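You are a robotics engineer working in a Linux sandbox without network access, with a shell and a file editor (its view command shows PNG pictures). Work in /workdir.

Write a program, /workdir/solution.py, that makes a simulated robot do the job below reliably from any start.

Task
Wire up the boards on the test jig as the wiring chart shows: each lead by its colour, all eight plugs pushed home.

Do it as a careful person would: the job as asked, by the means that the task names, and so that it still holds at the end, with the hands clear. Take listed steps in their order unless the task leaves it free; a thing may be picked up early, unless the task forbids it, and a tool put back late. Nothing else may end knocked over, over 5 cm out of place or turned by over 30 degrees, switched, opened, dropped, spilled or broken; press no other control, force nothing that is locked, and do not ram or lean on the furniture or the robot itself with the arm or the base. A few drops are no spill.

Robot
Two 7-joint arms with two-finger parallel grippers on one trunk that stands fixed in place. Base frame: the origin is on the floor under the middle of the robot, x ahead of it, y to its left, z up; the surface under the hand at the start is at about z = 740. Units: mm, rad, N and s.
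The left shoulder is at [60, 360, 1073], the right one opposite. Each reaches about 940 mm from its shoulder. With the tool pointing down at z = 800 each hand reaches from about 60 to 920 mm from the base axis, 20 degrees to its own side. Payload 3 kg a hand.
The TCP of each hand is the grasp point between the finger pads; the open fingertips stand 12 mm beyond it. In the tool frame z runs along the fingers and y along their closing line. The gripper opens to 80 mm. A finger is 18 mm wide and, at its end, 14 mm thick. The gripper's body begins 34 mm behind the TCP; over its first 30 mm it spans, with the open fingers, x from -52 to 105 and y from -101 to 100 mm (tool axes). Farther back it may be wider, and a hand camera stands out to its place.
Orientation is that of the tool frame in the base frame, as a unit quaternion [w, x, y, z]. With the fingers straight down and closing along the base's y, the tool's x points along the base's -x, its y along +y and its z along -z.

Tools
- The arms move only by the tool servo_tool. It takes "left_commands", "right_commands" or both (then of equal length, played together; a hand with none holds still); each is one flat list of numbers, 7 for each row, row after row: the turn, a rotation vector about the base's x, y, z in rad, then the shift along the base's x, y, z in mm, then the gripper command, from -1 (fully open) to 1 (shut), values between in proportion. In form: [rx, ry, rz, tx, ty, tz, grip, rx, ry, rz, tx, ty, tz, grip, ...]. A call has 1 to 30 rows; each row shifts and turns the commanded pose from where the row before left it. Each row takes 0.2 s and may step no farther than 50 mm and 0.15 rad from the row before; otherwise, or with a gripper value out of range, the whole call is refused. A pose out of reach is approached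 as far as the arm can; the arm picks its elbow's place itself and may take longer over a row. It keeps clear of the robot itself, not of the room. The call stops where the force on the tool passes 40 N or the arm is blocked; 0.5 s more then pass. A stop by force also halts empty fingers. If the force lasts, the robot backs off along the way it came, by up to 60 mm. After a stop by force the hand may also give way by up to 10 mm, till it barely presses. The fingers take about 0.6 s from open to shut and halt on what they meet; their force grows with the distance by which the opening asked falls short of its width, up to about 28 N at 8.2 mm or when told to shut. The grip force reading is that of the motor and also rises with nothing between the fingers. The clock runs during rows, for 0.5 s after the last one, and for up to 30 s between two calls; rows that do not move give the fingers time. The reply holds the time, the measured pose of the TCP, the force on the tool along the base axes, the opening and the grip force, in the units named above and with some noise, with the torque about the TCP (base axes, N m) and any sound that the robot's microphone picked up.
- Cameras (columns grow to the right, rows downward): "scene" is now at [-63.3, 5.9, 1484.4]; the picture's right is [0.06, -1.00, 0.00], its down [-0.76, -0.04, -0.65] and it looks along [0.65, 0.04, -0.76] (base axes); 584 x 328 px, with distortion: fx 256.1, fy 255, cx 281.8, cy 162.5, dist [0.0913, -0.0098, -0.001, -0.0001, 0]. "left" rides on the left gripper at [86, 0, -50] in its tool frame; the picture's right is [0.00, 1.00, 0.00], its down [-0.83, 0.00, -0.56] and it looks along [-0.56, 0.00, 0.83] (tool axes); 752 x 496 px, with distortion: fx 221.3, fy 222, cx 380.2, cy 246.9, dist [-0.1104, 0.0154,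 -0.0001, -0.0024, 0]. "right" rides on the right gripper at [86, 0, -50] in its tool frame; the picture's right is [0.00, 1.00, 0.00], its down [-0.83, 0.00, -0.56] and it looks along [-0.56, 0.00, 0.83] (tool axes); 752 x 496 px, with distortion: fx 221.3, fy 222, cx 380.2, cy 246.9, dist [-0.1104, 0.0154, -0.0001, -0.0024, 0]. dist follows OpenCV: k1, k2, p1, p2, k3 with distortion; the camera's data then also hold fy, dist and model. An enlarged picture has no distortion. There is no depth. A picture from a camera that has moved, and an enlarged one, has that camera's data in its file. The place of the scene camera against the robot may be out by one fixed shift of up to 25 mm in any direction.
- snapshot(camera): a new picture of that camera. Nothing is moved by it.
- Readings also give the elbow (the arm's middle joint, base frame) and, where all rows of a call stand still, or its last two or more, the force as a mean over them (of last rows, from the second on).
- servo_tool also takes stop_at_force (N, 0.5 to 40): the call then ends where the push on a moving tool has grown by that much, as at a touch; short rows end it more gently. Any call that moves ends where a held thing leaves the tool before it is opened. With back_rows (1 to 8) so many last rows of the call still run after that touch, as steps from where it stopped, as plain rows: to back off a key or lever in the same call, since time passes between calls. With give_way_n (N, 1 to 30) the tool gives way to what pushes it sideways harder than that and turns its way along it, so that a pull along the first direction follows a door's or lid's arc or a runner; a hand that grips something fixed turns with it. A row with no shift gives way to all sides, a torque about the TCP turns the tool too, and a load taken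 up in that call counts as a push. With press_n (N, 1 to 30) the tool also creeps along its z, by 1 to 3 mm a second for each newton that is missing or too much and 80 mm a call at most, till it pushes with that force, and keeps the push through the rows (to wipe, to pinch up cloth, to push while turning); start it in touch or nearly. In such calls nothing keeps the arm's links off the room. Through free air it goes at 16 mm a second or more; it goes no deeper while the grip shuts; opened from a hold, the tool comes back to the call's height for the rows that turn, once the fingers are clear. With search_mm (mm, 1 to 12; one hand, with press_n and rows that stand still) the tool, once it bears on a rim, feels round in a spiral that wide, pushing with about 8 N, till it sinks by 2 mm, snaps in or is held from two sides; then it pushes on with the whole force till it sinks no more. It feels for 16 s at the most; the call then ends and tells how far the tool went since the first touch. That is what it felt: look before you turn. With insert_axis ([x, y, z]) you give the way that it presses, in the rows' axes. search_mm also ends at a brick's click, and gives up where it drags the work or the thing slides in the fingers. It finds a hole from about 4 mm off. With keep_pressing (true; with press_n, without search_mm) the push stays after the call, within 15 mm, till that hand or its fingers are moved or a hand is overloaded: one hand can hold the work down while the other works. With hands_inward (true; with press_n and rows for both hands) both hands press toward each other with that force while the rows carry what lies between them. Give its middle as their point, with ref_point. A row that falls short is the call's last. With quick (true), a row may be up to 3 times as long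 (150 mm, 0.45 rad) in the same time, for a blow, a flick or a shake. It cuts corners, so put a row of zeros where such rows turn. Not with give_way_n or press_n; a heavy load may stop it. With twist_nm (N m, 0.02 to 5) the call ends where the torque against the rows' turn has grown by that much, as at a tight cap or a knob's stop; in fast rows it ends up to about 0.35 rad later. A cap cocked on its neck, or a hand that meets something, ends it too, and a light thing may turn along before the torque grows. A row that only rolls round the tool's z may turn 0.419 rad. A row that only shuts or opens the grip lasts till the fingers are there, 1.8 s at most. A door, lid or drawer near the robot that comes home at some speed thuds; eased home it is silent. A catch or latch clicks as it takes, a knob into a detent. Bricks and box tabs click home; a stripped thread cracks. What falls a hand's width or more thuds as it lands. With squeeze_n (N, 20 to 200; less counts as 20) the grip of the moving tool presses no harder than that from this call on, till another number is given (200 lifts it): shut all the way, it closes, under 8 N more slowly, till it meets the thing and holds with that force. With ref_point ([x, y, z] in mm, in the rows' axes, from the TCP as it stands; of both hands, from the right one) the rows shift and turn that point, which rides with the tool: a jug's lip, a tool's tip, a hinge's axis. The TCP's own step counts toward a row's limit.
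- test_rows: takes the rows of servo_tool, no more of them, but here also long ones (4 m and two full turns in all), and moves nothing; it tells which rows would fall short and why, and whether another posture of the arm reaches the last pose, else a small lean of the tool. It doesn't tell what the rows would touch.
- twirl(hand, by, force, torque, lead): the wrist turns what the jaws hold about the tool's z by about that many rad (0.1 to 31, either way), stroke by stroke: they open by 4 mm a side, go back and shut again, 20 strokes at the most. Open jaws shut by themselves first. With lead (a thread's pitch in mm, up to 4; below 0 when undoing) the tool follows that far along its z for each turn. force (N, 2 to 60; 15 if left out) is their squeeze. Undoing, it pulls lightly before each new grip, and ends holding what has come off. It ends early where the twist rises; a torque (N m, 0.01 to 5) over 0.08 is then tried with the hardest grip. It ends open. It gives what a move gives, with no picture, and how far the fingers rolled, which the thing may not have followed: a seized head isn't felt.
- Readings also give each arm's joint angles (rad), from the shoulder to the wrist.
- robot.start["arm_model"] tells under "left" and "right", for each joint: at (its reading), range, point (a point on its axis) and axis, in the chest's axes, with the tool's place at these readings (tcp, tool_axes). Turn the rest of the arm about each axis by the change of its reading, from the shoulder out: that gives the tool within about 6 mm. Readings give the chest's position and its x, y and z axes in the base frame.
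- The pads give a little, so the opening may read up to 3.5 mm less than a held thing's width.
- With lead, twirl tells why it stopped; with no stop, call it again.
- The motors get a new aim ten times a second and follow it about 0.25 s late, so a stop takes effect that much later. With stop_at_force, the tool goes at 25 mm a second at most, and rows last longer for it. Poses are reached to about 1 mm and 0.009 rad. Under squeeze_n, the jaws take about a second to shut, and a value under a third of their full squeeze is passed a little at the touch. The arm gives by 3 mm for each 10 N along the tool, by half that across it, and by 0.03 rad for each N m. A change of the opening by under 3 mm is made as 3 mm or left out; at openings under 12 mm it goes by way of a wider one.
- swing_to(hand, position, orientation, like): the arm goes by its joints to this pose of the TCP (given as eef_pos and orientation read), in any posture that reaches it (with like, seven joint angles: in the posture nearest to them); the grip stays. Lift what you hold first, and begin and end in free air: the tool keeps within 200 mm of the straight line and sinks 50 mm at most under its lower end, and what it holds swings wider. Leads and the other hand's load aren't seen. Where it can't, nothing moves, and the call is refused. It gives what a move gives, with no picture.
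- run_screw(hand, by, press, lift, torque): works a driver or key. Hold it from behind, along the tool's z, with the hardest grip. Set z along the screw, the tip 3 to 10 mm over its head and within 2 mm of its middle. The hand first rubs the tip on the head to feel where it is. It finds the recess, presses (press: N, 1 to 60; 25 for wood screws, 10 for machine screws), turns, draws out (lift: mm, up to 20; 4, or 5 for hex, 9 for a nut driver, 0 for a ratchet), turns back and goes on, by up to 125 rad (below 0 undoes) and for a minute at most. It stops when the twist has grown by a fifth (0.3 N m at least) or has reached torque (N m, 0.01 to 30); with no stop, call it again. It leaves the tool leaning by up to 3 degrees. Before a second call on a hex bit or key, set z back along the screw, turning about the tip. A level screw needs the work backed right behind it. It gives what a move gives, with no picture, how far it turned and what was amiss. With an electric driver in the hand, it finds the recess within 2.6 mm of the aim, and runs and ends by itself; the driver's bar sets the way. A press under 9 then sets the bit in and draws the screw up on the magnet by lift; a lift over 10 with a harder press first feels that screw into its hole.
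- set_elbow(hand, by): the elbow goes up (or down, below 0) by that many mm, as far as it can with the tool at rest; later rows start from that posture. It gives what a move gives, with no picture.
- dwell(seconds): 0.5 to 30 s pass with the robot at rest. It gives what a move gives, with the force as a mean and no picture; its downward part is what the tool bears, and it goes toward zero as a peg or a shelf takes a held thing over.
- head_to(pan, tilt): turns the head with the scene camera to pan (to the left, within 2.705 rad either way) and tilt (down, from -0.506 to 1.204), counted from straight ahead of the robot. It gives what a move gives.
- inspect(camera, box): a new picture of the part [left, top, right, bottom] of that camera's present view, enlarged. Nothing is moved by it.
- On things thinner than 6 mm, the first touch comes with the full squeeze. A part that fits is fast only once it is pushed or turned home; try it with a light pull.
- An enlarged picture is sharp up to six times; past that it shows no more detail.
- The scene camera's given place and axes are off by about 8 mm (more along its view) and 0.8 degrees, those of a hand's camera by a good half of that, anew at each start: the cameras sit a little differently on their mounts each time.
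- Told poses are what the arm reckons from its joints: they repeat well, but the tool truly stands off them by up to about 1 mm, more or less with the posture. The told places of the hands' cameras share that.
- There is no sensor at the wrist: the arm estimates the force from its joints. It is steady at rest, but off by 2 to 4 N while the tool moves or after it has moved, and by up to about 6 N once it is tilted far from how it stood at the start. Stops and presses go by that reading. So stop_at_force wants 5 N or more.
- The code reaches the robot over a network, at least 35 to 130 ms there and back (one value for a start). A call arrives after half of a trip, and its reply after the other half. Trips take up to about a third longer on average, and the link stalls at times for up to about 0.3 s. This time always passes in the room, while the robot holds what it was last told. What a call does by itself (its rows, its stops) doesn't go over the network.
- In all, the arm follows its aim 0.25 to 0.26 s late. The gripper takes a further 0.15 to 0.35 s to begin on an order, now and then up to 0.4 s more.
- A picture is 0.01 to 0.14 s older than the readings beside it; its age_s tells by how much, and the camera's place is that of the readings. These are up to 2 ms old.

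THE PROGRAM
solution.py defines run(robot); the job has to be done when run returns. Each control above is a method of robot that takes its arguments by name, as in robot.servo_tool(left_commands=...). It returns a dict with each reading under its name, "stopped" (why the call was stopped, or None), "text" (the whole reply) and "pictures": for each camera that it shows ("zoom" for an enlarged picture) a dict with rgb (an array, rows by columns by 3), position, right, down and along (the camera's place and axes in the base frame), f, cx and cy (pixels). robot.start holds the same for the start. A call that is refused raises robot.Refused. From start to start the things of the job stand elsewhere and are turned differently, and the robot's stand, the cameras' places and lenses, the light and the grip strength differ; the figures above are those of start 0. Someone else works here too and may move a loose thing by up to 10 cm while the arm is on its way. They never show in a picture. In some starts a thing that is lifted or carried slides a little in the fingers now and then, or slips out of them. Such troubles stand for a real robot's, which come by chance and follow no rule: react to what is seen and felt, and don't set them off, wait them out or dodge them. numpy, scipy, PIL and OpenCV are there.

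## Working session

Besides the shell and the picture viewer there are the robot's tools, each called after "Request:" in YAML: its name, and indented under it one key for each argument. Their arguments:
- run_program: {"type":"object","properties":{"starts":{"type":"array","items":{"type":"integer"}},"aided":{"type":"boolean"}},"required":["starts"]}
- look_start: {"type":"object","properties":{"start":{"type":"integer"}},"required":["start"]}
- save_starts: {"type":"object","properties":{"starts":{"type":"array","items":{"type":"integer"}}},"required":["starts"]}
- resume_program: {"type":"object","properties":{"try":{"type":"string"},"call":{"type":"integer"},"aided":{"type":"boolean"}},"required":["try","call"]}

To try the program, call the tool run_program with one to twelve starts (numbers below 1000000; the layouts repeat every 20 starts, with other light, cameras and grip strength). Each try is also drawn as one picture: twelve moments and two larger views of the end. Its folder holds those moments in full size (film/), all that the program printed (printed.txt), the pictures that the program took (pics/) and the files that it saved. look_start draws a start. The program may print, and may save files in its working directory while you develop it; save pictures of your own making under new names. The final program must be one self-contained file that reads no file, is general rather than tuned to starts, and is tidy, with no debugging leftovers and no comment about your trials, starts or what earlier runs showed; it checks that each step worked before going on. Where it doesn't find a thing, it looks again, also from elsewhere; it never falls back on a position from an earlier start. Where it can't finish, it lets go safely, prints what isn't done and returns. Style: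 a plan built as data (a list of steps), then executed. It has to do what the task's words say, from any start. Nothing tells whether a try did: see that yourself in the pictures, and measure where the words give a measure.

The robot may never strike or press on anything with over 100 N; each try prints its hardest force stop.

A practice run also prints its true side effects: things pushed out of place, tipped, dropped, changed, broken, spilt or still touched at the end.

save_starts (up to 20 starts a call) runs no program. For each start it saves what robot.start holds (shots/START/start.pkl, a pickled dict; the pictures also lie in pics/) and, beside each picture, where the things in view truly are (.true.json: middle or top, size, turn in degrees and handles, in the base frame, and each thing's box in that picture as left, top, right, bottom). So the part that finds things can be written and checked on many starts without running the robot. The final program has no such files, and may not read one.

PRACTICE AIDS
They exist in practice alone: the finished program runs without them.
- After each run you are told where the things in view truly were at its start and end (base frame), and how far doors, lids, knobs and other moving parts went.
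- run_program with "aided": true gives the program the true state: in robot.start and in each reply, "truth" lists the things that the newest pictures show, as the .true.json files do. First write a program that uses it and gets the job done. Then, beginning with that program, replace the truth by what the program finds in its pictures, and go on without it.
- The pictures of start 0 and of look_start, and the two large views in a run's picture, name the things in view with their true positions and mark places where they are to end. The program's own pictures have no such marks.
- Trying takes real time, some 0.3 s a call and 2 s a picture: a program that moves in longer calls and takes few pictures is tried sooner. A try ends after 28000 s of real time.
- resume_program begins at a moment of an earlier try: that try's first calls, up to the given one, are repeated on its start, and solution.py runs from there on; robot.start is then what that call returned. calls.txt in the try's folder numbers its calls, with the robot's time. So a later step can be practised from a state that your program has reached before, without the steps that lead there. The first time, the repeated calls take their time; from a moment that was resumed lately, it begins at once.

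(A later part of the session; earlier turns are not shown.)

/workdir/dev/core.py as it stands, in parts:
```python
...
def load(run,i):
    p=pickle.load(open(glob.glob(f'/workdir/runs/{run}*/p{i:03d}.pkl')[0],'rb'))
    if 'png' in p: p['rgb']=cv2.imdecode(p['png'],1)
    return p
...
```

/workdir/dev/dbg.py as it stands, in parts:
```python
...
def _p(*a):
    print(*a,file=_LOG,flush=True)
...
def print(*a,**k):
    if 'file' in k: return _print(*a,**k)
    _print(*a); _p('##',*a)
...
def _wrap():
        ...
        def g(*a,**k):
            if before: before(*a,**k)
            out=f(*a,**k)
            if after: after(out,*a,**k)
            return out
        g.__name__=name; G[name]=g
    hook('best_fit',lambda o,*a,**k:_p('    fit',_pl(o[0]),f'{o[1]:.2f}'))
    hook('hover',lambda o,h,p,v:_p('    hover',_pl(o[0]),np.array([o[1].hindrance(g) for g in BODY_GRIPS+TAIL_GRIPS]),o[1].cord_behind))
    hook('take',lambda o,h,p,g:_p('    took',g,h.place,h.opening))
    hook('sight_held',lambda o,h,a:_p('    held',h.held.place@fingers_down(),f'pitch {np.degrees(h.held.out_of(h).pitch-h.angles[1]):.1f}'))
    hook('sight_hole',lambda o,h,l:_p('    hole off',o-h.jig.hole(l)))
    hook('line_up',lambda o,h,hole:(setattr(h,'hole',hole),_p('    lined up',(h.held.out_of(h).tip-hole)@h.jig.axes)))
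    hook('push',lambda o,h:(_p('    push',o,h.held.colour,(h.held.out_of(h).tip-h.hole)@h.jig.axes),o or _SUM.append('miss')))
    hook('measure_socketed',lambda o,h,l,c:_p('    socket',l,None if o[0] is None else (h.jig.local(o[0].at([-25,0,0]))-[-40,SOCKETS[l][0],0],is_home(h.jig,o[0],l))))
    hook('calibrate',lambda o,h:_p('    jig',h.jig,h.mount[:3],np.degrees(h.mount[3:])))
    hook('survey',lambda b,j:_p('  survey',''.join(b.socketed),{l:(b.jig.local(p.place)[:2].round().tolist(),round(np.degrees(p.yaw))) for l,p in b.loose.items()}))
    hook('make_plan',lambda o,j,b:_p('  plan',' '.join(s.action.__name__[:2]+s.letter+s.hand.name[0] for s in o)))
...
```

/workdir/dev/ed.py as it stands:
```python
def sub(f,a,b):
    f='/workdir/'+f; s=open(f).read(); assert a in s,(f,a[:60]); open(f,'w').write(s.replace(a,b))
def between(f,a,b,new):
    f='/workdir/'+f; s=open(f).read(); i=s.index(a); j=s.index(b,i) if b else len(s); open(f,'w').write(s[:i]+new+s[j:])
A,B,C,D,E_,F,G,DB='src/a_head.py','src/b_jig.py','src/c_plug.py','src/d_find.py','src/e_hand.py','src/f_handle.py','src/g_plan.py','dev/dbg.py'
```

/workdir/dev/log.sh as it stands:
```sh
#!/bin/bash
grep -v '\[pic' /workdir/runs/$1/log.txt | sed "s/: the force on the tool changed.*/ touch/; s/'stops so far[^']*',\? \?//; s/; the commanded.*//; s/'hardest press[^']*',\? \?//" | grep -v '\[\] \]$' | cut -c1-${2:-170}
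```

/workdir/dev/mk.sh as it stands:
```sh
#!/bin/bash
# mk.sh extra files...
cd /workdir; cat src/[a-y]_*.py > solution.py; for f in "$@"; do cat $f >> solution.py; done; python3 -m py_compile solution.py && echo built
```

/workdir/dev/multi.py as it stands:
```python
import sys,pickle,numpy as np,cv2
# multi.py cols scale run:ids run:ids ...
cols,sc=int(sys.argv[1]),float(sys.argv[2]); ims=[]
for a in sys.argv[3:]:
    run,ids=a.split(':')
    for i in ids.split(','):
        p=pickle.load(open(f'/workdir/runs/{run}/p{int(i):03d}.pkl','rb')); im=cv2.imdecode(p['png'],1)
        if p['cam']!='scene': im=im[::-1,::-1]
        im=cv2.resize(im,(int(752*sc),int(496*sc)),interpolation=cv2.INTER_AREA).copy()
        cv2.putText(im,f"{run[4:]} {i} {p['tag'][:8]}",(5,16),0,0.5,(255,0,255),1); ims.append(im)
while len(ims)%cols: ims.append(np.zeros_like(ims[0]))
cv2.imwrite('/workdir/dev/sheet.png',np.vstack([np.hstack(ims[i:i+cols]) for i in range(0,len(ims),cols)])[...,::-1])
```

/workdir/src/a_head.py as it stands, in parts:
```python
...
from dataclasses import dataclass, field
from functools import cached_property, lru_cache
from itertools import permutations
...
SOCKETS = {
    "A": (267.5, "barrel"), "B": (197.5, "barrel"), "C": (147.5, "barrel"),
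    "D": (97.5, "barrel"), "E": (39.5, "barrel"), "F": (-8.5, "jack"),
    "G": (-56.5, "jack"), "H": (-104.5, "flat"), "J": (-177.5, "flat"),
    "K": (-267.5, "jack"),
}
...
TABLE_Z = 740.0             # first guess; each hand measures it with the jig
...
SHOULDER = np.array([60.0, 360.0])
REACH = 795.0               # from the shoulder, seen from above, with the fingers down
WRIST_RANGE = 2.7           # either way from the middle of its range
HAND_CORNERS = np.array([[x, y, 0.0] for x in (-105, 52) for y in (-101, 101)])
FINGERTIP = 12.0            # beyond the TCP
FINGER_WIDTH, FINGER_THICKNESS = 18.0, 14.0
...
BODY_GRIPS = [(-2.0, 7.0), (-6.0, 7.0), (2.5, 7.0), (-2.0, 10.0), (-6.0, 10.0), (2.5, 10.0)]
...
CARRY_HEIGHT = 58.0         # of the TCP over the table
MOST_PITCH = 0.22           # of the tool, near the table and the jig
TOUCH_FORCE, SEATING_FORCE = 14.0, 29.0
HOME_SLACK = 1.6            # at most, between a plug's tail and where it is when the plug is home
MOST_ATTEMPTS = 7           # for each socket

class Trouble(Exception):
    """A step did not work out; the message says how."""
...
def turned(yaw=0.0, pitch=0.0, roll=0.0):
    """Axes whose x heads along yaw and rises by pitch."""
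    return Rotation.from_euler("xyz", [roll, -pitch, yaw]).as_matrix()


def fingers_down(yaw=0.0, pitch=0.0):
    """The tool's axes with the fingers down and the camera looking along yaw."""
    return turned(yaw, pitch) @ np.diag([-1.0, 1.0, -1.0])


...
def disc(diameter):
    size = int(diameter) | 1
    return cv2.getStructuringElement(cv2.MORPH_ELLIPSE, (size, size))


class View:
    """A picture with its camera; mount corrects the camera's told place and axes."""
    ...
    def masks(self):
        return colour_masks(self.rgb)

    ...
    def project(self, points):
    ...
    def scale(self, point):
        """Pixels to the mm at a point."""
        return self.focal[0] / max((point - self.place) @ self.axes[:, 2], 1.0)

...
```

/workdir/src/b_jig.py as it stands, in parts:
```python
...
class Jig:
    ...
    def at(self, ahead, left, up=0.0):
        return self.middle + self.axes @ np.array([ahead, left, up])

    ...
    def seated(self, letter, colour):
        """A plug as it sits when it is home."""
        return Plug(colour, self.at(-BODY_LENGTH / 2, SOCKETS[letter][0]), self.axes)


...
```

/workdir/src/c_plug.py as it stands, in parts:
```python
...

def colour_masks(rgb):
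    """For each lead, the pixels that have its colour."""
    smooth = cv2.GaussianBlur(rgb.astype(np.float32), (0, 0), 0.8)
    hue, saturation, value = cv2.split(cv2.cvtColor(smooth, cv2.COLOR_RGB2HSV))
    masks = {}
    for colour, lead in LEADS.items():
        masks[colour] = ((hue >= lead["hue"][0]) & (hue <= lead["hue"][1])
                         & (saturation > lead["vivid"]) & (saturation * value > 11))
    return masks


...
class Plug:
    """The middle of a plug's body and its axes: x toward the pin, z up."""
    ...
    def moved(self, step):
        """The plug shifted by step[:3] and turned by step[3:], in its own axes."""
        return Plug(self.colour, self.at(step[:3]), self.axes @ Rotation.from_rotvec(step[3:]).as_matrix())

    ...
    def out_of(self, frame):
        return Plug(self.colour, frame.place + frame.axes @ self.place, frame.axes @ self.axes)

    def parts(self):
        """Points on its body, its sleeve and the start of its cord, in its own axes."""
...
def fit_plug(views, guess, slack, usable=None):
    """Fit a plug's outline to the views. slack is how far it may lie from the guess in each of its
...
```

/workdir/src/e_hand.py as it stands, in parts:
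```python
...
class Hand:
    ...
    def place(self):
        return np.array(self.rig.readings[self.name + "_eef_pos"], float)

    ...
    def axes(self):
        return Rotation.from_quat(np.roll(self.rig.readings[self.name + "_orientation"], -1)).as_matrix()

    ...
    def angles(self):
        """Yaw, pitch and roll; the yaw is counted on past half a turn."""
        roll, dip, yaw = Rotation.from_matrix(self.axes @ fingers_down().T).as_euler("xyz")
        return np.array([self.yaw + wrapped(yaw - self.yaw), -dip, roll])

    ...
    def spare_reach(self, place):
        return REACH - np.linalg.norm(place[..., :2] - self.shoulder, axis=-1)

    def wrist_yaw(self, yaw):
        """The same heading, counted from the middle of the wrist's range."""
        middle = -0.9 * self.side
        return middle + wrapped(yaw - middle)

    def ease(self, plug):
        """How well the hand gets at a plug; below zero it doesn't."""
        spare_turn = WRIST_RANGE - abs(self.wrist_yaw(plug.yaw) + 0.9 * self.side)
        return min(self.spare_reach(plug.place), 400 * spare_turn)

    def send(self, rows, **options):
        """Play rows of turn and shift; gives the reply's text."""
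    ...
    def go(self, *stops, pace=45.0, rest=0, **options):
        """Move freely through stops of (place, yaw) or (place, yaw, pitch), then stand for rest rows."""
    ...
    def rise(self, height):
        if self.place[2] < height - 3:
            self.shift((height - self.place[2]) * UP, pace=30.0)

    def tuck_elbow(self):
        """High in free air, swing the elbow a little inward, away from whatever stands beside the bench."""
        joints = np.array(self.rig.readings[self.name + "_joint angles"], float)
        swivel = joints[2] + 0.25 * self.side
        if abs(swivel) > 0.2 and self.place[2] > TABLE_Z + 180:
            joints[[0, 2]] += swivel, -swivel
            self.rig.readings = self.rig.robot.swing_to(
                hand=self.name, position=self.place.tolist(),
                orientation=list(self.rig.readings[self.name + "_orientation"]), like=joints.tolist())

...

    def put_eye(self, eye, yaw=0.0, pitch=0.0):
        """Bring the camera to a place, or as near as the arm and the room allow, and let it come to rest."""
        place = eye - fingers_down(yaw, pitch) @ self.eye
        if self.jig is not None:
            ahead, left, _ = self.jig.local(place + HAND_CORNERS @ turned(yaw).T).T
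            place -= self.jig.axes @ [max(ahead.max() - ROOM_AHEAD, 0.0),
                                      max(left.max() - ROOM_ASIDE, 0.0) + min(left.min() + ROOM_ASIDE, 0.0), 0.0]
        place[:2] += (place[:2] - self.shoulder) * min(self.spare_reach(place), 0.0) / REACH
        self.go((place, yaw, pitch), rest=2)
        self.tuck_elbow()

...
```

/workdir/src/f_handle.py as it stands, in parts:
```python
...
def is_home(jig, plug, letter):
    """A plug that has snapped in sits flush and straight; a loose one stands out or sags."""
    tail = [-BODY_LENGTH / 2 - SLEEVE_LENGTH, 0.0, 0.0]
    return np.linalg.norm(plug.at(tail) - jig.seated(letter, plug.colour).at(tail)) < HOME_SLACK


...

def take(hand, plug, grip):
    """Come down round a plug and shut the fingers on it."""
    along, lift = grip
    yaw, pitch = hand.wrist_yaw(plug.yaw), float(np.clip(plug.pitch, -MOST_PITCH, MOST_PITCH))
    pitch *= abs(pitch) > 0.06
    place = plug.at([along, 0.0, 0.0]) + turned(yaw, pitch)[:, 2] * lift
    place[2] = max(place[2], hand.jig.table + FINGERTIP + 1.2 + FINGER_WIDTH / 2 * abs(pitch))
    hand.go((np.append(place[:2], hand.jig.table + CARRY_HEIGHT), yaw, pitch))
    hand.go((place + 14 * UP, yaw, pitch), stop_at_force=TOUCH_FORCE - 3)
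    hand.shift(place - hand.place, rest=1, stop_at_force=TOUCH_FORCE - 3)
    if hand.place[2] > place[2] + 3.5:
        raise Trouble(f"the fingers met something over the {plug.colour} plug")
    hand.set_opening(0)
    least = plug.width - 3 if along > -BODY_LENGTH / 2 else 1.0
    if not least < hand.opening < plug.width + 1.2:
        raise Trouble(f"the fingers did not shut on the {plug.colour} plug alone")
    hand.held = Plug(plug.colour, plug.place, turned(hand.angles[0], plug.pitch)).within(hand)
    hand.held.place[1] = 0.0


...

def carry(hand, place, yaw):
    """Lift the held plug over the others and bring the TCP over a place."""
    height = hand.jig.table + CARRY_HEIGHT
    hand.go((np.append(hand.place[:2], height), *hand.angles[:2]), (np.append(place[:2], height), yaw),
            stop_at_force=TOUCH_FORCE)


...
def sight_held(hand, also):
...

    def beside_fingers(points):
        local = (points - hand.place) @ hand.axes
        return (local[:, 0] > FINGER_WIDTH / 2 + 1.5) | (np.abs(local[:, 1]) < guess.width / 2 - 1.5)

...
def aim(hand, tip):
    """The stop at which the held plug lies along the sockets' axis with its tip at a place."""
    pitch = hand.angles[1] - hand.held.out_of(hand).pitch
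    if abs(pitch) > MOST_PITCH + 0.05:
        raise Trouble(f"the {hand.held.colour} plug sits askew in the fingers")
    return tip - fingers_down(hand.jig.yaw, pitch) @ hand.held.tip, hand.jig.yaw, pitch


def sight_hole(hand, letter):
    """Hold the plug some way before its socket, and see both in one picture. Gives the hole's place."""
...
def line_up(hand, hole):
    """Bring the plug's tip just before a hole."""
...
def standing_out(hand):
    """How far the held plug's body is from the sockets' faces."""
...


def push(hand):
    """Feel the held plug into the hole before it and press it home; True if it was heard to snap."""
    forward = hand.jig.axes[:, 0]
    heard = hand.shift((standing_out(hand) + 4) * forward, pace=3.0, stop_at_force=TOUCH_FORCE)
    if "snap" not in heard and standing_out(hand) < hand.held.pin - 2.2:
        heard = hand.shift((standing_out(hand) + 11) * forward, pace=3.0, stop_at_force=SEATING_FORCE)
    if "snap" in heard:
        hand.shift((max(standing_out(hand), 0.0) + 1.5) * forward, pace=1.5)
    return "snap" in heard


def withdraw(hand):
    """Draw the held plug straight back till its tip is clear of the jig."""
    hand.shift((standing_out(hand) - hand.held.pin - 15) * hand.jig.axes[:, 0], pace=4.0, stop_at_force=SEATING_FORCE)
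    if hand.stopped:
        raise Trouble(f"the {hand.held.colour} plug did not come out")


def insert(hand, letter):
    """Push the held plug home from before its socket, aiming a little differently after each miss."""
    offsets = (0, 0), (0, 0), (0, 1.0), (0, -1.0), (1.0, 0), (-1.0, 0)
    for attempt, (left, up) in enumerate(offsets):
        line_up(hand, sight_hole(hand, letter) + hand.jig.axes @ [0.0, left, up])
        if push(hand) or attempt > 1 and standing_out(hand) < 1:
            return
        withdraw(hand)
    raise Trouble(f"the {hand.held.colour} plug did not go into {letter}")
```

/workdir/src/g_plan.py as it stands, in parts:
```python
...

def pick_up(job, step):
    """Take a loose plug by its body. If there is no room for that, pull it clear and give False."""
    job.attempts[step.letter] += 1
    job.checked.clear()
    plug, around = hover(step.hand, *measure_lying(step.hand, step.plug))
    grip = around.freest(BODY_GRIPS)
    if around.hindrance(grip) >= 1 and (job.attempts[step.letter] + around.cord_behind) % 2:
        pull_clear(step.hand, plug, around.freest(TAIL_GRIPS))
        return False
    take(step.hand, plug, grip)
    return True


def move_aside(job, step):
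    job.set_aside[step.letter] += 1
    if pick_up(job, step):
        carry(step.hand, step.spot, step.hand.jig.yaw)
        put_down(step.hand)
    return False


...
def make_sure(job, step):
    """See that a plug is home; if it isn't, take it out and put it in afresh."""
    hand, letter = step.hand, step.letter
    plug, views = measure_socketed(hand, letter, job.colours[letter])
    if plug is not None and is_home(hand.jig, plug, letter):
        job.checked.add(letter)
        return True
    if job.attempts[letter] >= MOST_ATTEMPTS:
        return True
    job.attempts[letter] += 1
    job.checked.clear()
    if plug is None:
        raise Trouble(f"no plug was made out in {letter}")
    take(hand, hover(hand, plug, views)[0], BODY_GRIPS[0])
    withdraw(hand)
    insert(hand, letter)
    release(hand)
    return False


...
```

```bash
cd /workdir/dev; ./log.sh 013_start12 190 | grep -v "swing" | awk '/STEP move_aside G/{f=1} f' | grep -v "^    fit" | awk '/STEP plug_in E/{s=1} /STEP plug_in K/{s=0} !s' | cut -c1-170 | head -70; grep -n "pic" ../runs/013_start12/log.txt | sed -n 64,100p | awk '{printf "%s:%s ",$3,substr($5,1,6)}'
```

```text
STEP move_aside G right green [ 705.6 -183.9  746.5] y-28 p-3 [ 599.9 -193.6  747. ] call 85
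    hover green [ 705.1 -183.2  746.6] y-27 p-0 [0. 0. 0. 0. 0. 0. 0. 0. 0. 0. 0. 0.] False
    took (-2.0, 7.0) [ 703.1 -182.3  753.5] 13.2
  survey HJ {'A': ([-119.0, 223.0], 37), 'C': ([-77.0, 165.0], 36), 'D': ([-99.0, 117.0], -10), 'E': ([-116.0, 47.0], -7), 'G': ([-194.0, -248.0], 7), 'K': ([-147.0, -304
  plan plEl plDl plCl plAl plKr moGr plGl maKr maJr maHr maGl maEl maDl maCl maAl
STEP plug_in K right green [ 653.1 -248.7  746.4] y10 p-2 None call 229
    hover green [ 653.2 -247.2  746.9] y12 p-0 [0. 0. 0. 0. 0. 0. 0. 0. 0. 0. 0. 0.] False
    took (-2.0, 7.0) [ 651.1 -247.8  754. ] 13.0
    held [  1.5   0.1 -11.6] pitch -23.4
    hole off [-0.   0.1 -0.1]
## Taking stock again: the green plug sits askew in the fingers
  survey ACDEHJ {'G': ([-155.0, -195.0], 49), 'K': ([-63.0, -269.0], 34)}
  plan moGr plGl plKr maKr maJr maHr maGl maEl maDl maCl maAl
STEP move_aside G right green [ 645.1 -138.9  746.8] y49 p1 [ 579.9 -163.6  747. ] call 249
    hover green [ 644.8 -138.4  746.8] y49 p-0 [0.1 0.  1.6 0.  0.  0.7 0.  0.  0.  0.  0.  0. ] False
    took (-6.0, 7.0) [ 641.2 -143.4  754.3] 13.0
  survey ACDEHJ {'G': ([-207.0, -216.0], 26), 'K': ([-140.0, -275.0], 23)}
  plan moGr plGl plKr maKr maJr maHr maGl maEl maDl maCl maAl
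STEP move_aside G right green [ 592.5 -159.8  746.3] y26 p3 [ 579.9 -163.6  747. ] call 266
    hover green [ 592.8 -158.8  746.8] y25 p-0 [0. 0. 0. 0. 0. 0. 0. 0. 0. 0. 0. 0.] False
    took (-2.0, 7.0) [ 591.1 -159.8  754.2] 13.0
  survey ACDEHJ {'G': ([-213.0, -217.0], 19), 'K': ([-152.0, -275.0], 21)}
  plan plKr moGr plGl maKr maJr maHr maGl maEl maDl maCl maAl
STEP plug_in K right green [ 648.4 -218.3  746.7] y21 p2 None call 283
    hover green [ 648.3 -218.   747.3] y19 p-0 [0. 0. 0. 0. 0. 0. 0. 0. 0. 0. 0. 0.] False
    took (-2.0, 7.0) [ 646.2 -218.1  753.5] 13.2
    held [  1.8   0.2 -10.2] pitch -18.7
    hole off [-0.   0.1  0. ]
## Taking stock again: the green plug sits askew in the fingers
  survey ACDEHJ {'G': ([-191.0, -189.0], 65), 'K': ([-61.0, -267.0], 33)}
  plan moGr plGl plKr maKr maJr maHr maGl maEl maDl maCl maAl
STEP move_aside G right green [ 608.8 -132.4  746.5] y65 p1 [ 579.8 -153.6  747. ] call 303
    hover green [ 609.5 -128.6  746.9] y66 p-0 [0. 0. 0. 0. 0. 0. 0. 0. 0. 0. 0. 0.] False
    took (-2.0, 7.0) [ 608.8 -130.5  753.4] 13.2
  survey ACDEHJ {'G': ([-210.0, -209.0], 26), 'K': ([-140.0, -272.0], 20)}
  plan moGr plGl plKr maKr maJr maHr maGl maEl maDl maCl maAl
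STEP move_aside G right green [ 589.4 -152.4  746.3] y26 p3 [ 579.9 -163.6  747. ] call 320
    hover green [ 589.4 -151.3  746.7] y25 p-0 [0. 0. 0. 0. 0. 0. 0. 0. 0. 0. 0. 0.] False
    took (-2.0, 7.0) [ 588. -152.  754.] 13.0
  survey ACDEHJ {'G': ([-213.0, -218.0], 18), 'K': ([-151.0, -272.0], 22)}
  plan plKr moGr plGl maKr maJr maHr maGl maEl maDl maCl maAl
STEP plug_in K right green [ 649.1 -215.2  746.7] y22 p1 None call 337
    hover green [ 649.2 -214.8  746.9] y21 p-0 [0. 0. 0. 0. 0. 0. 0. 0. 0. 0. 0. 0.] False
    took (-2.0, 7.0) [ 648.  -215.4  753.6] 13.2
    held [ 0.8  0.1 -6.2] pitch -0.5
    hole off [ 0.  -0.   0.1]
    held [ 1.1  0.1 -6.6] pitch 0.2
    lined up [-3.5 -0.3  0.1]
  [call 355 right [781.0, -210.9, 778.5] F [3.6, 1.0, -1.5] open 13.2 ['stopped in row 8 (right hand) touch
  [call 356 right [783.8, -211.0, 778.8] F [-6.2, -0.1, 0.7] open 13.2 ['heard: snap', 'stopped in row 5 (right hand) touch
    push True green [14.  -0.   0.2]
  survey ACDEHJK {'G': ([-188.0, -181.0], 77)}
  plan moGr plGl maKr maJr maHr maGl maEl maDl maCl maAl
STEP move_aside G right green [ 611.6 -124.4  746.7] y77 p1 [ 579.9 -173.6  747. ] call 362
    hover green [ 611.8 -120.4  746.8] y77 p-0 [2.5 0.2 3.8 1.6 0.  2.8 0.  0.  0.  0.  0.  0. ] False
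    took (-6.0, 10.0) [ 610.5 -126.4  757.2] 13.0
  survey ACDEHJK {'G': ([-209.0, -222.0], 45)}
  plan moGr plGl maKr maJr maHr maGl maEl maDl maCl maAl
STEP move_aside G right green [ 591.4 -165.3  746.8] y45 p1 [ 579.9 -183.6  747. ] call 379
    hover green [ 592.1 -163.5  748.3] y44 p-0 [0.  0.  0.  0.  0.  0.  0.  0.  0.  0.  0.  0.8] False
    took (-2.0, 7.0) [ 591.  -165.2  755.7] 13.2
  survey ACDEHJK {'G': ([-178.0, -187.0], 23)}
  plan maKr maJr maHr maEl maDl maCl maAl
STEP make_sure K right None None call 396
    socket K (array([ 0.3, -0.1,  0. ]), np.True_)
STEP make_sure J right None None call 400
    socket J (array([ 0. ,  0.1, -0.3]), np.True_)
STEP make_sure H right None None call 404
    socket H (array([0.2, 0.2, 0.6]), np.True_)
STEP make_sure E left None None call 411
64:sight_ 65:sight_ 66:sight_ 67:survey 68:survey 69:look_f 70:look_f 71:hover 72:sight_ 73:survey 74:survey 75:look_f 76:look_f 77:hover 78:survey 79:survey 80:look_f 81:look_f 82:hover 83:survey 84:survey 85:look_f 86:look_f 87:hover 88:sight_ 89:survey 90:survey 91:look_f 92:look_f 93:hover 94:survey 95:survey 96:look_f 97:look_f 98:hover 99:survey 100:survey 
```

```bash
cd /workdir/dev; python3 multi.py 3 0.55 013_start12:71,72,87,88,101,102; python3 - <<'E'
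import pickle
for i in (71,72,87,88):
    p=pickle.load(open(f'/workdir/runs/013_start12/p{i:03d}.pkl','rb'))
    print(i,p['state']['right_eef_pos'],p['state']['right_opening'],[(t['centre'],t['yaw'],t['tilt']) for t in p['truth'] if t['name']=='green plug'])
E
```

```text
71 [652.3, -246.9, 806.4] 19.5 [([608.0, -191.0, 747.0], -82.0, 90), ([655.0, -247.0, 747.0], -78.0, 90)]
72 [742.8, -210.2, 779.2] 13.0 [([646.0, -137.0, 747.0], -42.0, 90), ([747.0, -211.0, 772.0], -90.0, 90)]
87 [647.8, -218.0, 806.5] 20.2 [([589.0, -160.0, 747.0], -73.0, 90), ([650.0, -218.0, 747.0], -71.0, 90)]
88 [743.9, -211.8, 777.7] 13.2 [([610.0, -127.0, 747.0], -25.0, 90), ([748.0, -212.0, 771.0], -90.0, 90)]
```

View /workdir/dev/sheet.png

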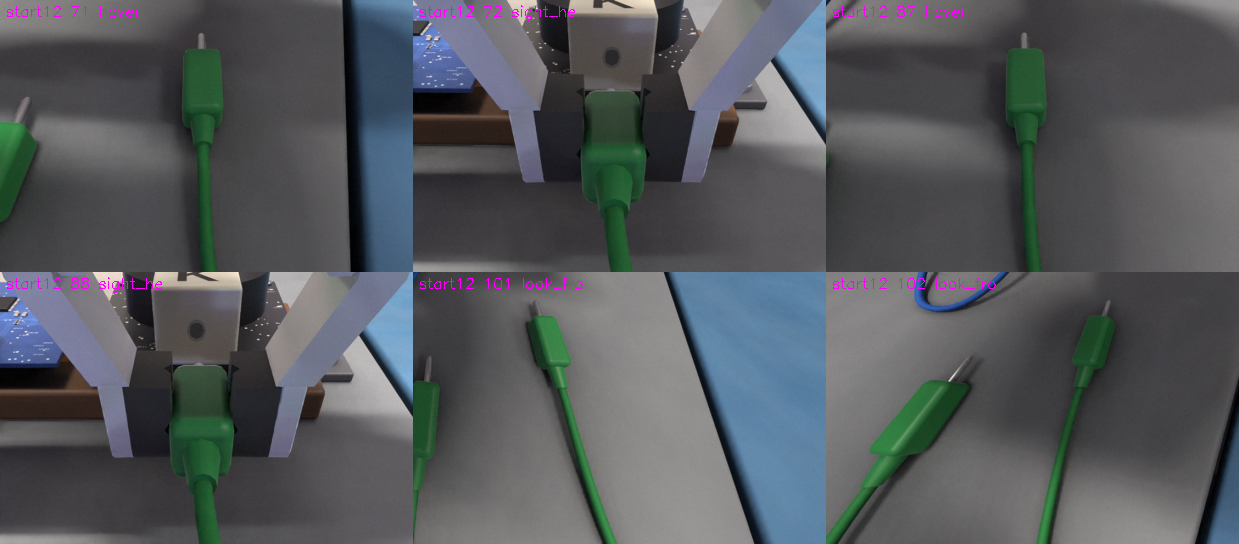

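```bash
cd /workdir/dev; cat core.py | head -30; python3 - <<'E'
import pickle,cv2,numpy as np
exec(open('core.py').read())
for i in (72,88):
    p=pickle.load(open(f'/workdir/runs/013_start12/p{i:03d}.pkl','rb'))
    rgb=cv2.imdecode(p['png'],1); print(rgb.shape)
    sm=cv2.GaussianBlur(rgb.astype(np.float32),(0,0),0.8); hsv=cv2.cvtColor(sm,cv2.COLOR_RGB2HSV)
    x=int(200/0.55) if i==72 else int(200/0.55)
    for y in range(150,330,14): print(y,sm[y,x].round(),hsv[y,x].round(2),end=' | ')
    print()
E
```

```text
import glob
for _f in sorted(glob.glob('/workdir/src/[a-y]_*.py')):
    exec(compile(open(_f).read(),_f,'exec'))
import pickle
np.set_printoptions(precision=2, suppress=True, linewidth=170)
def load(run,i):
    p=pickle.load(open(glob.glob(f'/workdir/runs/{run}*/p{i:03d}.pkl')[0],'rb'))
    if 'png' in p: p['rgb']=cv2.imdecode(p['png'],1)
    return p
def draw_fit(view,plug,im=None):
    im=view.rgb.copy() if im is None else im
    pts,_=outline(view,plug)
    for p in view.project(plug.at(pts)): cv2.circle(im,tuple(np.round(p).astype(int)),1,(255,0,255),-1)
    cv2.circle(im,tuple(np.round(view.project(plug.tip)).astype(int)),2,(0,255,255),-1)
    return im
def sheet(ims,cols,sc,name='sheet',flip=True):
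    ims=[cv2.resize(np.ascontiguousarray(im[::-1,::-1] if flip else im),(int(752*sc),int(496*sc)),interpolation=cv2.INTER_AREA) for im in ims]
    while len(ims)%cols: ims.append(np.zeros_like(ims[0]))
    cv2.imwrite(f'/workdir/dev/{name}.png',np.vstack([np.hstack(ims[i:i+cols]) for i in range(0,len(ims),cols)])[...,::-1])
(497, 752, 3)
150 [38. 98. 51.] [133.28   0.61  97.76] | 164 [35. 96. 50.] [134.68   0.64  95.52] | 178 [33. 94. 48.] [134.41   0.64  93.69] | 192 [24. 70. 41.] [142.08   0.66  70.2 ] | 206 [39. 91. 56.] [139.03   0.57  90.93] | 220 [40. 96. 55.] [135.95   0.58  96.04] | 234 [40. 72. 45.] [129.     0.45  71.96] | 248 [44. 63. 46.] [125.43   0.3   62.78] | 262 [47. 63. 47.] [120.9    0.26  63.04] | 276 [50. 67. 51.] [123.69   0.25  67.35] | 290 [51. 67. 51.] [121.64   0.24  66.64] | 304 [55. 72. 55.] [121.68   0.25  72.36] | 318 [57. 78. 57.] [121.31   0.28  78.42] | 
(497, 752, 3)
150 [ 40. 100.  54.] [134.06   0.6  100.06] | 164 [37. 98. 52.] [134.75   0.63  97.99] | 178 [36. 96. 50.] [134.13   0.63  96.4 ] | 192 [28. 78. 45.] [140.68   0.64  77.59] | 206 [41. 95. 58.] [138.11   0.56  94.91] | 220 [39. 96. 56.] [138.08   0.6   96.3 ] | 234 [44. 71. 47.] [127.91   0.38  71.03] | 248 [46. 67. 48.] [125.11   0.31  66.77] | 262 [49. 68. 50.] [124.35   0.29  68.2 ] | 276 [51. 70. 53.] [126.     0.28  70.19] | 290 [54. 73. 55.] [121.42   0.26  73.36] | 304 [56. 77. 57.] [123.49   0.27  76.97] | 318 [60. 82. 61.] [123.54   0.27  81.54] | 
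```

```bash
cd /workdir/dev; cat > t10.py <<'E'
exec(open('core.py').read())
import sys,collections
res=collections.defaultdict(list)
for d in sorted(glob.glob('/workdir/runs/01[23]_start*'))+sorted(glob.glob('/workdir/runs/00[78]_start*')):
    for f in sorted(glob.glob(d+'/p*.pkl')):
        p=pickle.load(open(f,'rb'))
        if p['tag']!='sight_held' or not p['truth']: continue
        p['rgb']=cv2.imdecode(p['png'],1); v=View(p,p['mount'])
        hp=np.array(p['state'][p['cam']+'_eef_pos'])
        t=min((t for t in p['truth'] if t['name'].endswith('plug')),key=lambda t:np.linalg.norm(np.array(t['centre'])-hp))
        c=t['name'].split()[0]
        pl=Plug(c,np.array(t['centre'],float),turned(np.radians(t['yaw']+90)))
        body=pl.parts()[0]; m=np.zeros(v.rgb.shape[:2],np.uint8)
        cv2.fillConvexPoly(m,cv2.convexHull(v.project(pl.at(body)).astype(np.int32)),1)
        s=v.scale(pl.place); inner=cv2.erode(m,disc(5*s))>0
        allm=m.copy()
        for part in pl.parts()[1:]: cv2.fillConvexPoly(allm,cv2.convexHull(v.project(pl.at(part)).astype(np.int32)),1)
        band=(cv2.dilate(m,disc(14*s))>0)&~(cv2.dilate(allm,disc(6*s))>0)
        hsv=cv2.cvtColor(cv2.GaussianBlur(v.rgb.astype(np.float32),(0,0),0.8),cv2.COLOR_RGB2HSV)
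        H,S,V=cv2.split(hsv); lo,hi=LEADS[c]['hue']; inh=(H>=lo)&(H<=hi)&(S*V>6)
        res[c].append((d[-11:],f[-7:-4],np.percentile(S[inner],3),np.percentile(H[inner],2),np.percentile(H[inner],98),np.percentile((S*V)[inner],3),np.percentile((S*inh)[band],90),np.mean(v.masks[c][inner])))
for c,r in res.items():
    a=np.array([x[2:] for x in r]); print(c,len(r))
    for q in (0,5,50,95,100): print('  ',q,np.percentile(a,q,0))
    print('  worst',[(x[0],x[1],round(x[-1],2)) for x in sorted(r,key=lambda x:x[-1])[:5]])
E
python3 t10.py
```

```text
blue 66
   0 [  0.43 217.36 223.42  32.84   0.     0.98]
   5 [  0.44 217.82 223.75  34.89   0.     0.99]
   50 [  0.5  219.26 225.38  42.31   0.     1.  ]
   95 [  0.54 219.86 227.79  57.1    0.23   1.  ]
   100 [  0.55 219.91 228.54  63.46   0.24   1.  ]
  worst [('/008_start6', '031', np.float64(0.98)), ('/008_start6', '032', np.float64(0.99)), ('/008_start6', '033', np.float64(0.99)), ('/008_start6', '030', np.float64(0.99)), ('013_start12', '019', np.float64(1.0))]
orange 68
   0 [ 0.49  7.66 17.27 39.65  0.    0.91]
   5 [ 0.5   8.22 17.99 40.87  0.    0.97]
   50 [ 0.64 12.6  19.39 52.93  0.15  1.  ]
   95 [ 0.67 13.79 21.06 64.67  0.25  1.  ]
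   100 [ 0.7  14.48 22.53 75.61  0.26  1.  ]
  worst [('/013_start3', '038', np.float64(0.91)), ('/013_start3', '039', np.float64(0.93)), ('/013_start3', '040', np.float64(0.94)), ('/013_start3', '048', np.float64(0.97)), ('/013_start3', '041', np.float64(0.98))]
yellow 72
   0 [ 0.49 36.12 43.4  38.89  0.    1.  ]
   5 [ 0.57 36.16 43.85 43.55  0.    1.  ]
   50 [ 0.65 40.47 47.14 52.86  0.    1.  ]
   95 [ 0.69 42.15 50.04 62.24  0.    1.  ]
   100 [ 0.71 43.44 53.6  67.95  0.    1.  ]
  worst [('013_start18', '052', np.float64(1.0)), ('013_start18', '059', np.float64(1.0)), ('013_start18', '060', np.float64(1.0)), ('013_start18', '126', np.float64(1.0)), ('013_start18', '117', np.float64(1.0))]
green 70
   0 [  0.24 109.04 140.16  14.05   0.     0.7 ]
   5 [  0.27 120.15 140.97  15.98   0.     0.91]
   50 [  0.33 127.77 143.78  20.92   0.     1.  ]
   95 [  0.38 136.91 147.4   26.31   0.     1.  ]
   100 [  0.39 136.98 149.56  27.34   0.     1.  ]
  worst [('013_start12', '072', np.float64(0.7)), ('013_start12', '105', np.float64(0.78)), ('013_start12', '088', np.float64(0.84)), ('013_start12', '104', np.float64(0.86)), ('/008_start6', '078', np.float64(0.98))]
```

```bash
cd /workdir; cat > solution.py <<'E'
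import numpy as np
from scipy.spatial.transform import Rotation as R
def run(robot):
    H='right'; p=np.array(robot.start[H+'_eef_pos'])
    for pitch in (0,0.1,0.2):
        out=[]
        for x in range(770,850,10):
            r=robot.test_rows(right_commands=[0,-pitch,0,700-p[0],0-p[1],779-p[2],1]+[0,0,0,x-700,0,0,1])
            out.append((x,r['text'].split('\n')[0][:60] if x in(770,840) else 'short' in r['text']))
        print(pitch,out)
    print(r['text'][:500])
E
```

```text
(no output)
```

Request:
resume_program:
  try: "013_start12"
  call: 45

```text
start 12: the program ran to its end; ended at 60 s after 24 calls; force stops 0; side effects: none; picture: runs/018_start12/film.png
truly, at the start (base frame, mm): yellow lead middle [621.0, 193.0, 743.0]; yellow plug middle [680.0, 279.0, 747.0], turned -54.0 degrees; yellow plug middle [722.0, 222.0, 747.0], turned -54.0 degrees; orange lead middle [595.0, 157.0, 744.0]; orange plug middle [700.0, 174.0, 747.0], turned -101.0 degrees; orange plug middle [683.0, 103.0, 747.0], turned -97.0 degrees; blue lead middle [639.0, -71.0, 743.0]; blue plug middle [724.0, -9.0, 747.0], turned -74.0 degrees; blue plug middle [744.0, -78.0, 747.0], turned -74.0 degrees; green lead middle [601.0, -171.0, 743.0]; green plug middle [707.0, -184.0, 747.0], turned -117.0 degrees; green plug middle [675.0, -249.0, 747.0], turned -117.0 degrees
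truly, at the end (base frame, mm): yellow lead middle [621.0, 193.0, 743.0]; yellow plug middle [680.0, 279.0, 747.0], turned -54.0 degrees; yellow plug middle [722.0, 222.0, 747.0], turned -54.0 degrees; orange lead middle [595.0, 157.0, 744.0]; orange plug middle [700.0, 174.0, 747.0], turned -101.0 degrees; orange plug middle [683.0, 103.0, 747.0], turned -97.0 degrees; blue lead middle [639.0, -71.0, 743.0]; blue plug middle [724.0, -9.0, 747.0], turned -74.0 degrees; blue plug middle [744.0, -78.0, 747.0], turned -74.0 degrees; green lead middle [601.0, -171.0, 743.0]; green plug middle [707.0, -184.0, 747.0], turned -117.0 degrees; green plug middle [675.0, -249.0, 747.0], turned -117.0 degrees; wiring chart middle [1003.0, -18.0, 873.0], turned -91.0 degrees; cloth middle [699.0, -526.0, 760.0], its own corners [[607.0, -492.0, 753.0], [644.0, -540.0, 741.0], [755.0, -621.0, 743.0], [700.0, -452.0, 741.0]], 23% lying open
0 [(770, 'every row is in reach'), (780, False), (790, True), (800, True), (810, True), (820, True), (830, True), (840, 'right hand would fall short: row 2 (row 2: the arm is stretc')]
0.1 [(770, 'every row is in reach'), (780, False), (790, False), (800, True), (810, True), (820, True), (830, True), (840, 'right hand would fall short: row 2 (row 2: the arm is stretc')]
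0.2 [(770, 'every row is in reach'), (780, False), (790, False), (800, False), (810, False), (820, True), (830, True), (840, 'right hand would fall short: row 2 (row 2: the arm is stretc')]
right hand would fall short: row 2 (row 2: the arm is stretched; short by 27.0 mm and 0.0 rad; no clear posture reaches the last pose from here)
```

```bash
cd /workdir/dev; python3 - <<'E'
exec(open('ed.py').read())
sub(A,'from functools import cached_property, lru_cache','from functools import cached_property')
sub(A,'''REACH = 795.0               # from the shoulder, seen from above, with the fingers down
''','''REACH = 795.0               # from the shoulder, seen from above, with the fingers down
MOST_LEAN, REACH_PER_LEAN = 0.2, 125.0      # leaning the fingers forward adds to the reach
PARKING = {"left": (470.0, 285.0, 1080.0), "right": (480.0, -360.0, 1060.0)}
''')
sub(A,'''TOUCH_FORCE, SEATING_FORCE = 14.0, 29.0
HOME_SLACK = 1.6            # at most, between a plug's tail and where it is when the plug is home
''','''TOUCH_FORCE = 14.0
SEATING_FORCES = (22.0, 28.0)
HOME_SLACK = (0.9, 1.6)     # of a plug's tail when the plug is home: along the socket and across it
''')
sub(C,'''def colour_masks(rgb):
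    """For each lead, the pixels that have its colour."""''','''def colour_masks(rgb, leeway=0.0):
    """For each lead, the pixels that have its colour; with leeway up to 1, also washed-out ones."""''')
sub(C,'''        masks[colour] = ((hue >= lead["hue"][0]) & (hue <= lead["hue"][1])
                         & (saturation > lead["vivid"]) & (saturation * value > 11))''','''        masks[colour] = ((hue >= lead["hue"][0] - 3 * leeway) & (hue <= lead["hue"][1])
                         & (saturation > lead["vivid"] - 0.11 * leeway) & (saturation * value > 11 - 3 * leeway))''')
sub(E_,'''        return min(self.spare_reach(plug.place), 400 * spare_turn)
''','''        return min(self.spare_reach(plug.place) + MOST_LEAN * REACH_PER_LEAN, 400 * spare_turn)

    def lean_for(self, place):
        return float(np.clip((15 - self.spare_reach(place)) / REACH_PER_LEAN, 0.0, MOST_LEAN))
''')
between(E_,'    def tuck_elbow(self):','    def put_eye','''    def swing(self, place, orientation, joints):
        self.rig.readings = self.rig.robot.swing_to(hand=self.name, position=[float(v) for v in place],
                                                    orientation=list(orientation), like=[float(v) for v in joints])
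        self.yaw = self.angles[0]

    def tuck_elbow(self):
        """High in free air, swing the elbow a little inward, away from whatever stands beside the bench."""
        joints = np.array(self.rig.readings[self.name + "_joint angles"], float)
        swivel = joints[2] + 0.25 * self.side
        if abs(swivel) > 0.2 and self.place[2] > TABLE_Z + 180:
            joints[[0, 2]] += swivel, -swivel
            self.swing(self.place, self.rig.readings[self.name + "_orientation"], joints)

    def park(self):
        """Stand high beside the work, in a posture like the one at the start."""
        if np.linalg.norm(self.place - PARKING[self.name]) > 10:
            self.rise(TABLE_Z + 200)
            self.yaw /= 2
            self.swing(PARKING[self.name], [0.0, 0.0, 1.0, 0.0], self.rig.robot.start[self.name + "_joint angles"])

''')
sub(F,'''    return np.linalg.norm(plug.at(tail) - jig.seated(letter, plug.colour).at(tail)) < HOME_SLACK''',
'''    depth, left, up = (plug.at(tail) - jig.seated(letter, plug.colour).at(tail)) @ jig.axes
    return depth > -HOME_SLACK[0] and np.hypot(left, up) < HOME_SLACK[1]''')
sub(F,'''def take(hand, plug, grip):
    """Come down round a plug and shut the fingers on it."""
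    along, lift = grip
    yaw, pitch = hand.wrist_yaw(plug.yaw), float(np.clip(plug.pitch, -MOST_PITCH, MOST_PITCH))
    pitch *= abs(pitch) > 0.06
''','''def take(hand, plug, grip, lean=0.0):
    """Come down round a plug and shut the fingers on it."""
    along, lift = grip
    yaw = hand.wrist_yaw(plug.yaw)
    pitch = float(np.clip(lean + plug.pitch * (abs(plug.pitch) > 0.06), -MOST_PITCH, MOST_PITCH))
''')
sub(F,'''def carry(hand, place, yaw):
    """Lift the held plug over the others and bring the TCP over a place."""
    height = hand.jig.table + CARRY_HEIGHT
    hand.go((np.append(hand.place[:2], height), *hand.angles[:2]), (np.append(place[:2], height), yaw),
            stop_at_force=TOUCH_FORCE)
''','''def level_pitch(hand):
    """The tool's pitch at which the held plug lies level."""
    return hand.angles[1] - hand.held.out_of(hand).pitch


def carry(hand, place):
    """Lift the held plug over the others, and bring the TCP over a place with the plug facing the jig."""
    height = hand.jig.table + CARRY_HEIGHT
    hand.go((np.append(hand.place[:2], height), *hand.angles[:2]),
            (np.append(place[:2], height), hand.jig.yaw, np.clip(level_pitch(hand), -MOST_PITCH, MOST_PITCH)),
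            stop_at_force=TOUCH_FORCE)
''')
sub(F,'''also]))

    def beside''','''also]))
    view.masks = colour_masks(view.rgb, leeway=1.0)

    def beside''')
sub(F,"    pitch = hand.angles[1] - hand.held.out_of(hand).pitch\n    if abs","    pitch = level_pitch(hand)\n    if abs")
between(F,'def push(hand):','def withdraw','''def push(hand):
    """Feel the held plug into the hole before it and press it home; True if it was heard to snap."""
    heard = ""
    for force in SEATING_FORCES:
        heard += hand.send([[0.0] * 6] * 2, press_n=force, search_mm=3.0, insert_axis=hand.jig.axes[:, 0].tolist())
        if "snap" in heard and standing_out(hand) < 0.8 or standing_out(hand) > hand.held.pin - 2:
            break
    return "snap" in heard


''')
sub(F,"pace=4.0, stop_at_force=SEATING_FORCE)","pace=4.0, stop_at_force=30.0)")
between(F,'def insert(hand, letter):','    raise Trouble(f"the {hand.held.colour} plug did not go','''def insert(hand, letter):
    """Push the held plug home from before its socket; after a miss, draw back and aim anew."""
    for attempt in range(4):
        line_up(hand, sight_hole(hand, letter))
        if push(hand) or attempt > 1 and standing_out(hand) < 1:
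            return
        withdraw(hand)
''')
sub(G,'def pick_up(job, step):','def pick_up(job, step, lean=0.0):')
sub(G,'    take(step.hand, plug, grip)\n','    take(step.hand, plug, grip, lean)\n')
sub(G,'carry(step.hand, step.spot, step.hand.jig.yaw)','carry(step.hand, step.spot)')
sub(G,'''    if pick_up(job, step):
        carry(hand, hand.jig.at(-55.0, SOCKETS[step.letter][0]), hand.jig.yaw)''','''    if pick_up(job, step, hand.lean_for(hand.jig.seated(step.letter, step.plug.colour).place)):
        carry(hand, hand.jig.at(-55.0, SOCKETS[step.letter][0]))''')
sub(G,"views)[0], BODY_GRIPS[0])","views)[0], BODY_GRIPS[0], hand.lean_for(plug.place))")
sub(DB,"lambda o,h,p,g:_p('    took',g,h.place,h.opening)","lambda o,h,p,g,l=0:_p('    took',g,round(l,2),h.place,h.opening)")
E
./mk.sh dev/dbg.py; cat > t11.py <<'E'
exec(open('core.py').read())
for run,i in (('013_start12',72),('013_start12',88),('013_start12',105),('013_start3',38)):
    p=load(run,i); v=View(p,p['mount']); hp=np.array(p['state'][p['cam']+'_eef_pos'])
    t=min((t for t in p['truth'] if t['name'].endswith('plug')),key=lambda t:np.linalg.norm(np.array(t['centre'])-hp))
    pl=Plug(t['name'].split()[0],np.array(t['centre'],float),turned(np.radians(t['yaw']+90)))
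    v.masks=colour_masks(v.rgb,1.0)
    ax=fingers_down()
    def beside(points):
        local=(points-hp)@ax
        return (local[:,0]>10.5)|(np.abs(local[:,1])<5.5)
    for dip in (0,0.25,0.5,-0.25):
        f,a=fit_plug([v],pl.moved([0,0,0,0,dip,0]),[6,1,5,.01,.2,.01],beside); print(i,dip,f.place-pl.place,round(np.degrees(f.pitch),1),round(a,2))
E
python3 t11.py
```

```text
built
72 0 [-1.98  0.73 -0.25] 1.1 1.0
72 0.25 [-2.86  0.8   0.31] -0.1 1.0
72 0.5 [0.68 0.5  1.47] -30.5 0.34
72 -0.25 [ 0.67  0.58 -1.88] 4.3 1.0
88 0 [-2.27  0.37  0.17] 1.3 1.0
88 0.25 [-2.81  0.37  0.53] 0.4 1.0
88 0.5 [1.11 0.28 1.53] -30.8 0.3
88 -0.25 [ 0.1   0.23 -1.25] 4.0 1.0
105 0 [-1.87 -0.01  0.39] 0.8 1.0
105 0.25 [-1.96 -0.01  0.46] 0.6 1.0
105 0.5 [1.57 0.24 1.32] -31.0 0.3
105 -0.25 [ 0.37 -0.05 -0.94] 3.4 1.0
38 0 [ 0.4   0.29 -0.09] 0.5 1.0
38 0.25 [-0.16  0.21  0.29] -0.3 1.0
38 0.5 [ 0.3   0.27 -4.14] -21.7 0.53
38 -0.25 [ 0.96  0.36 -0.48] 1.4 1.0
```

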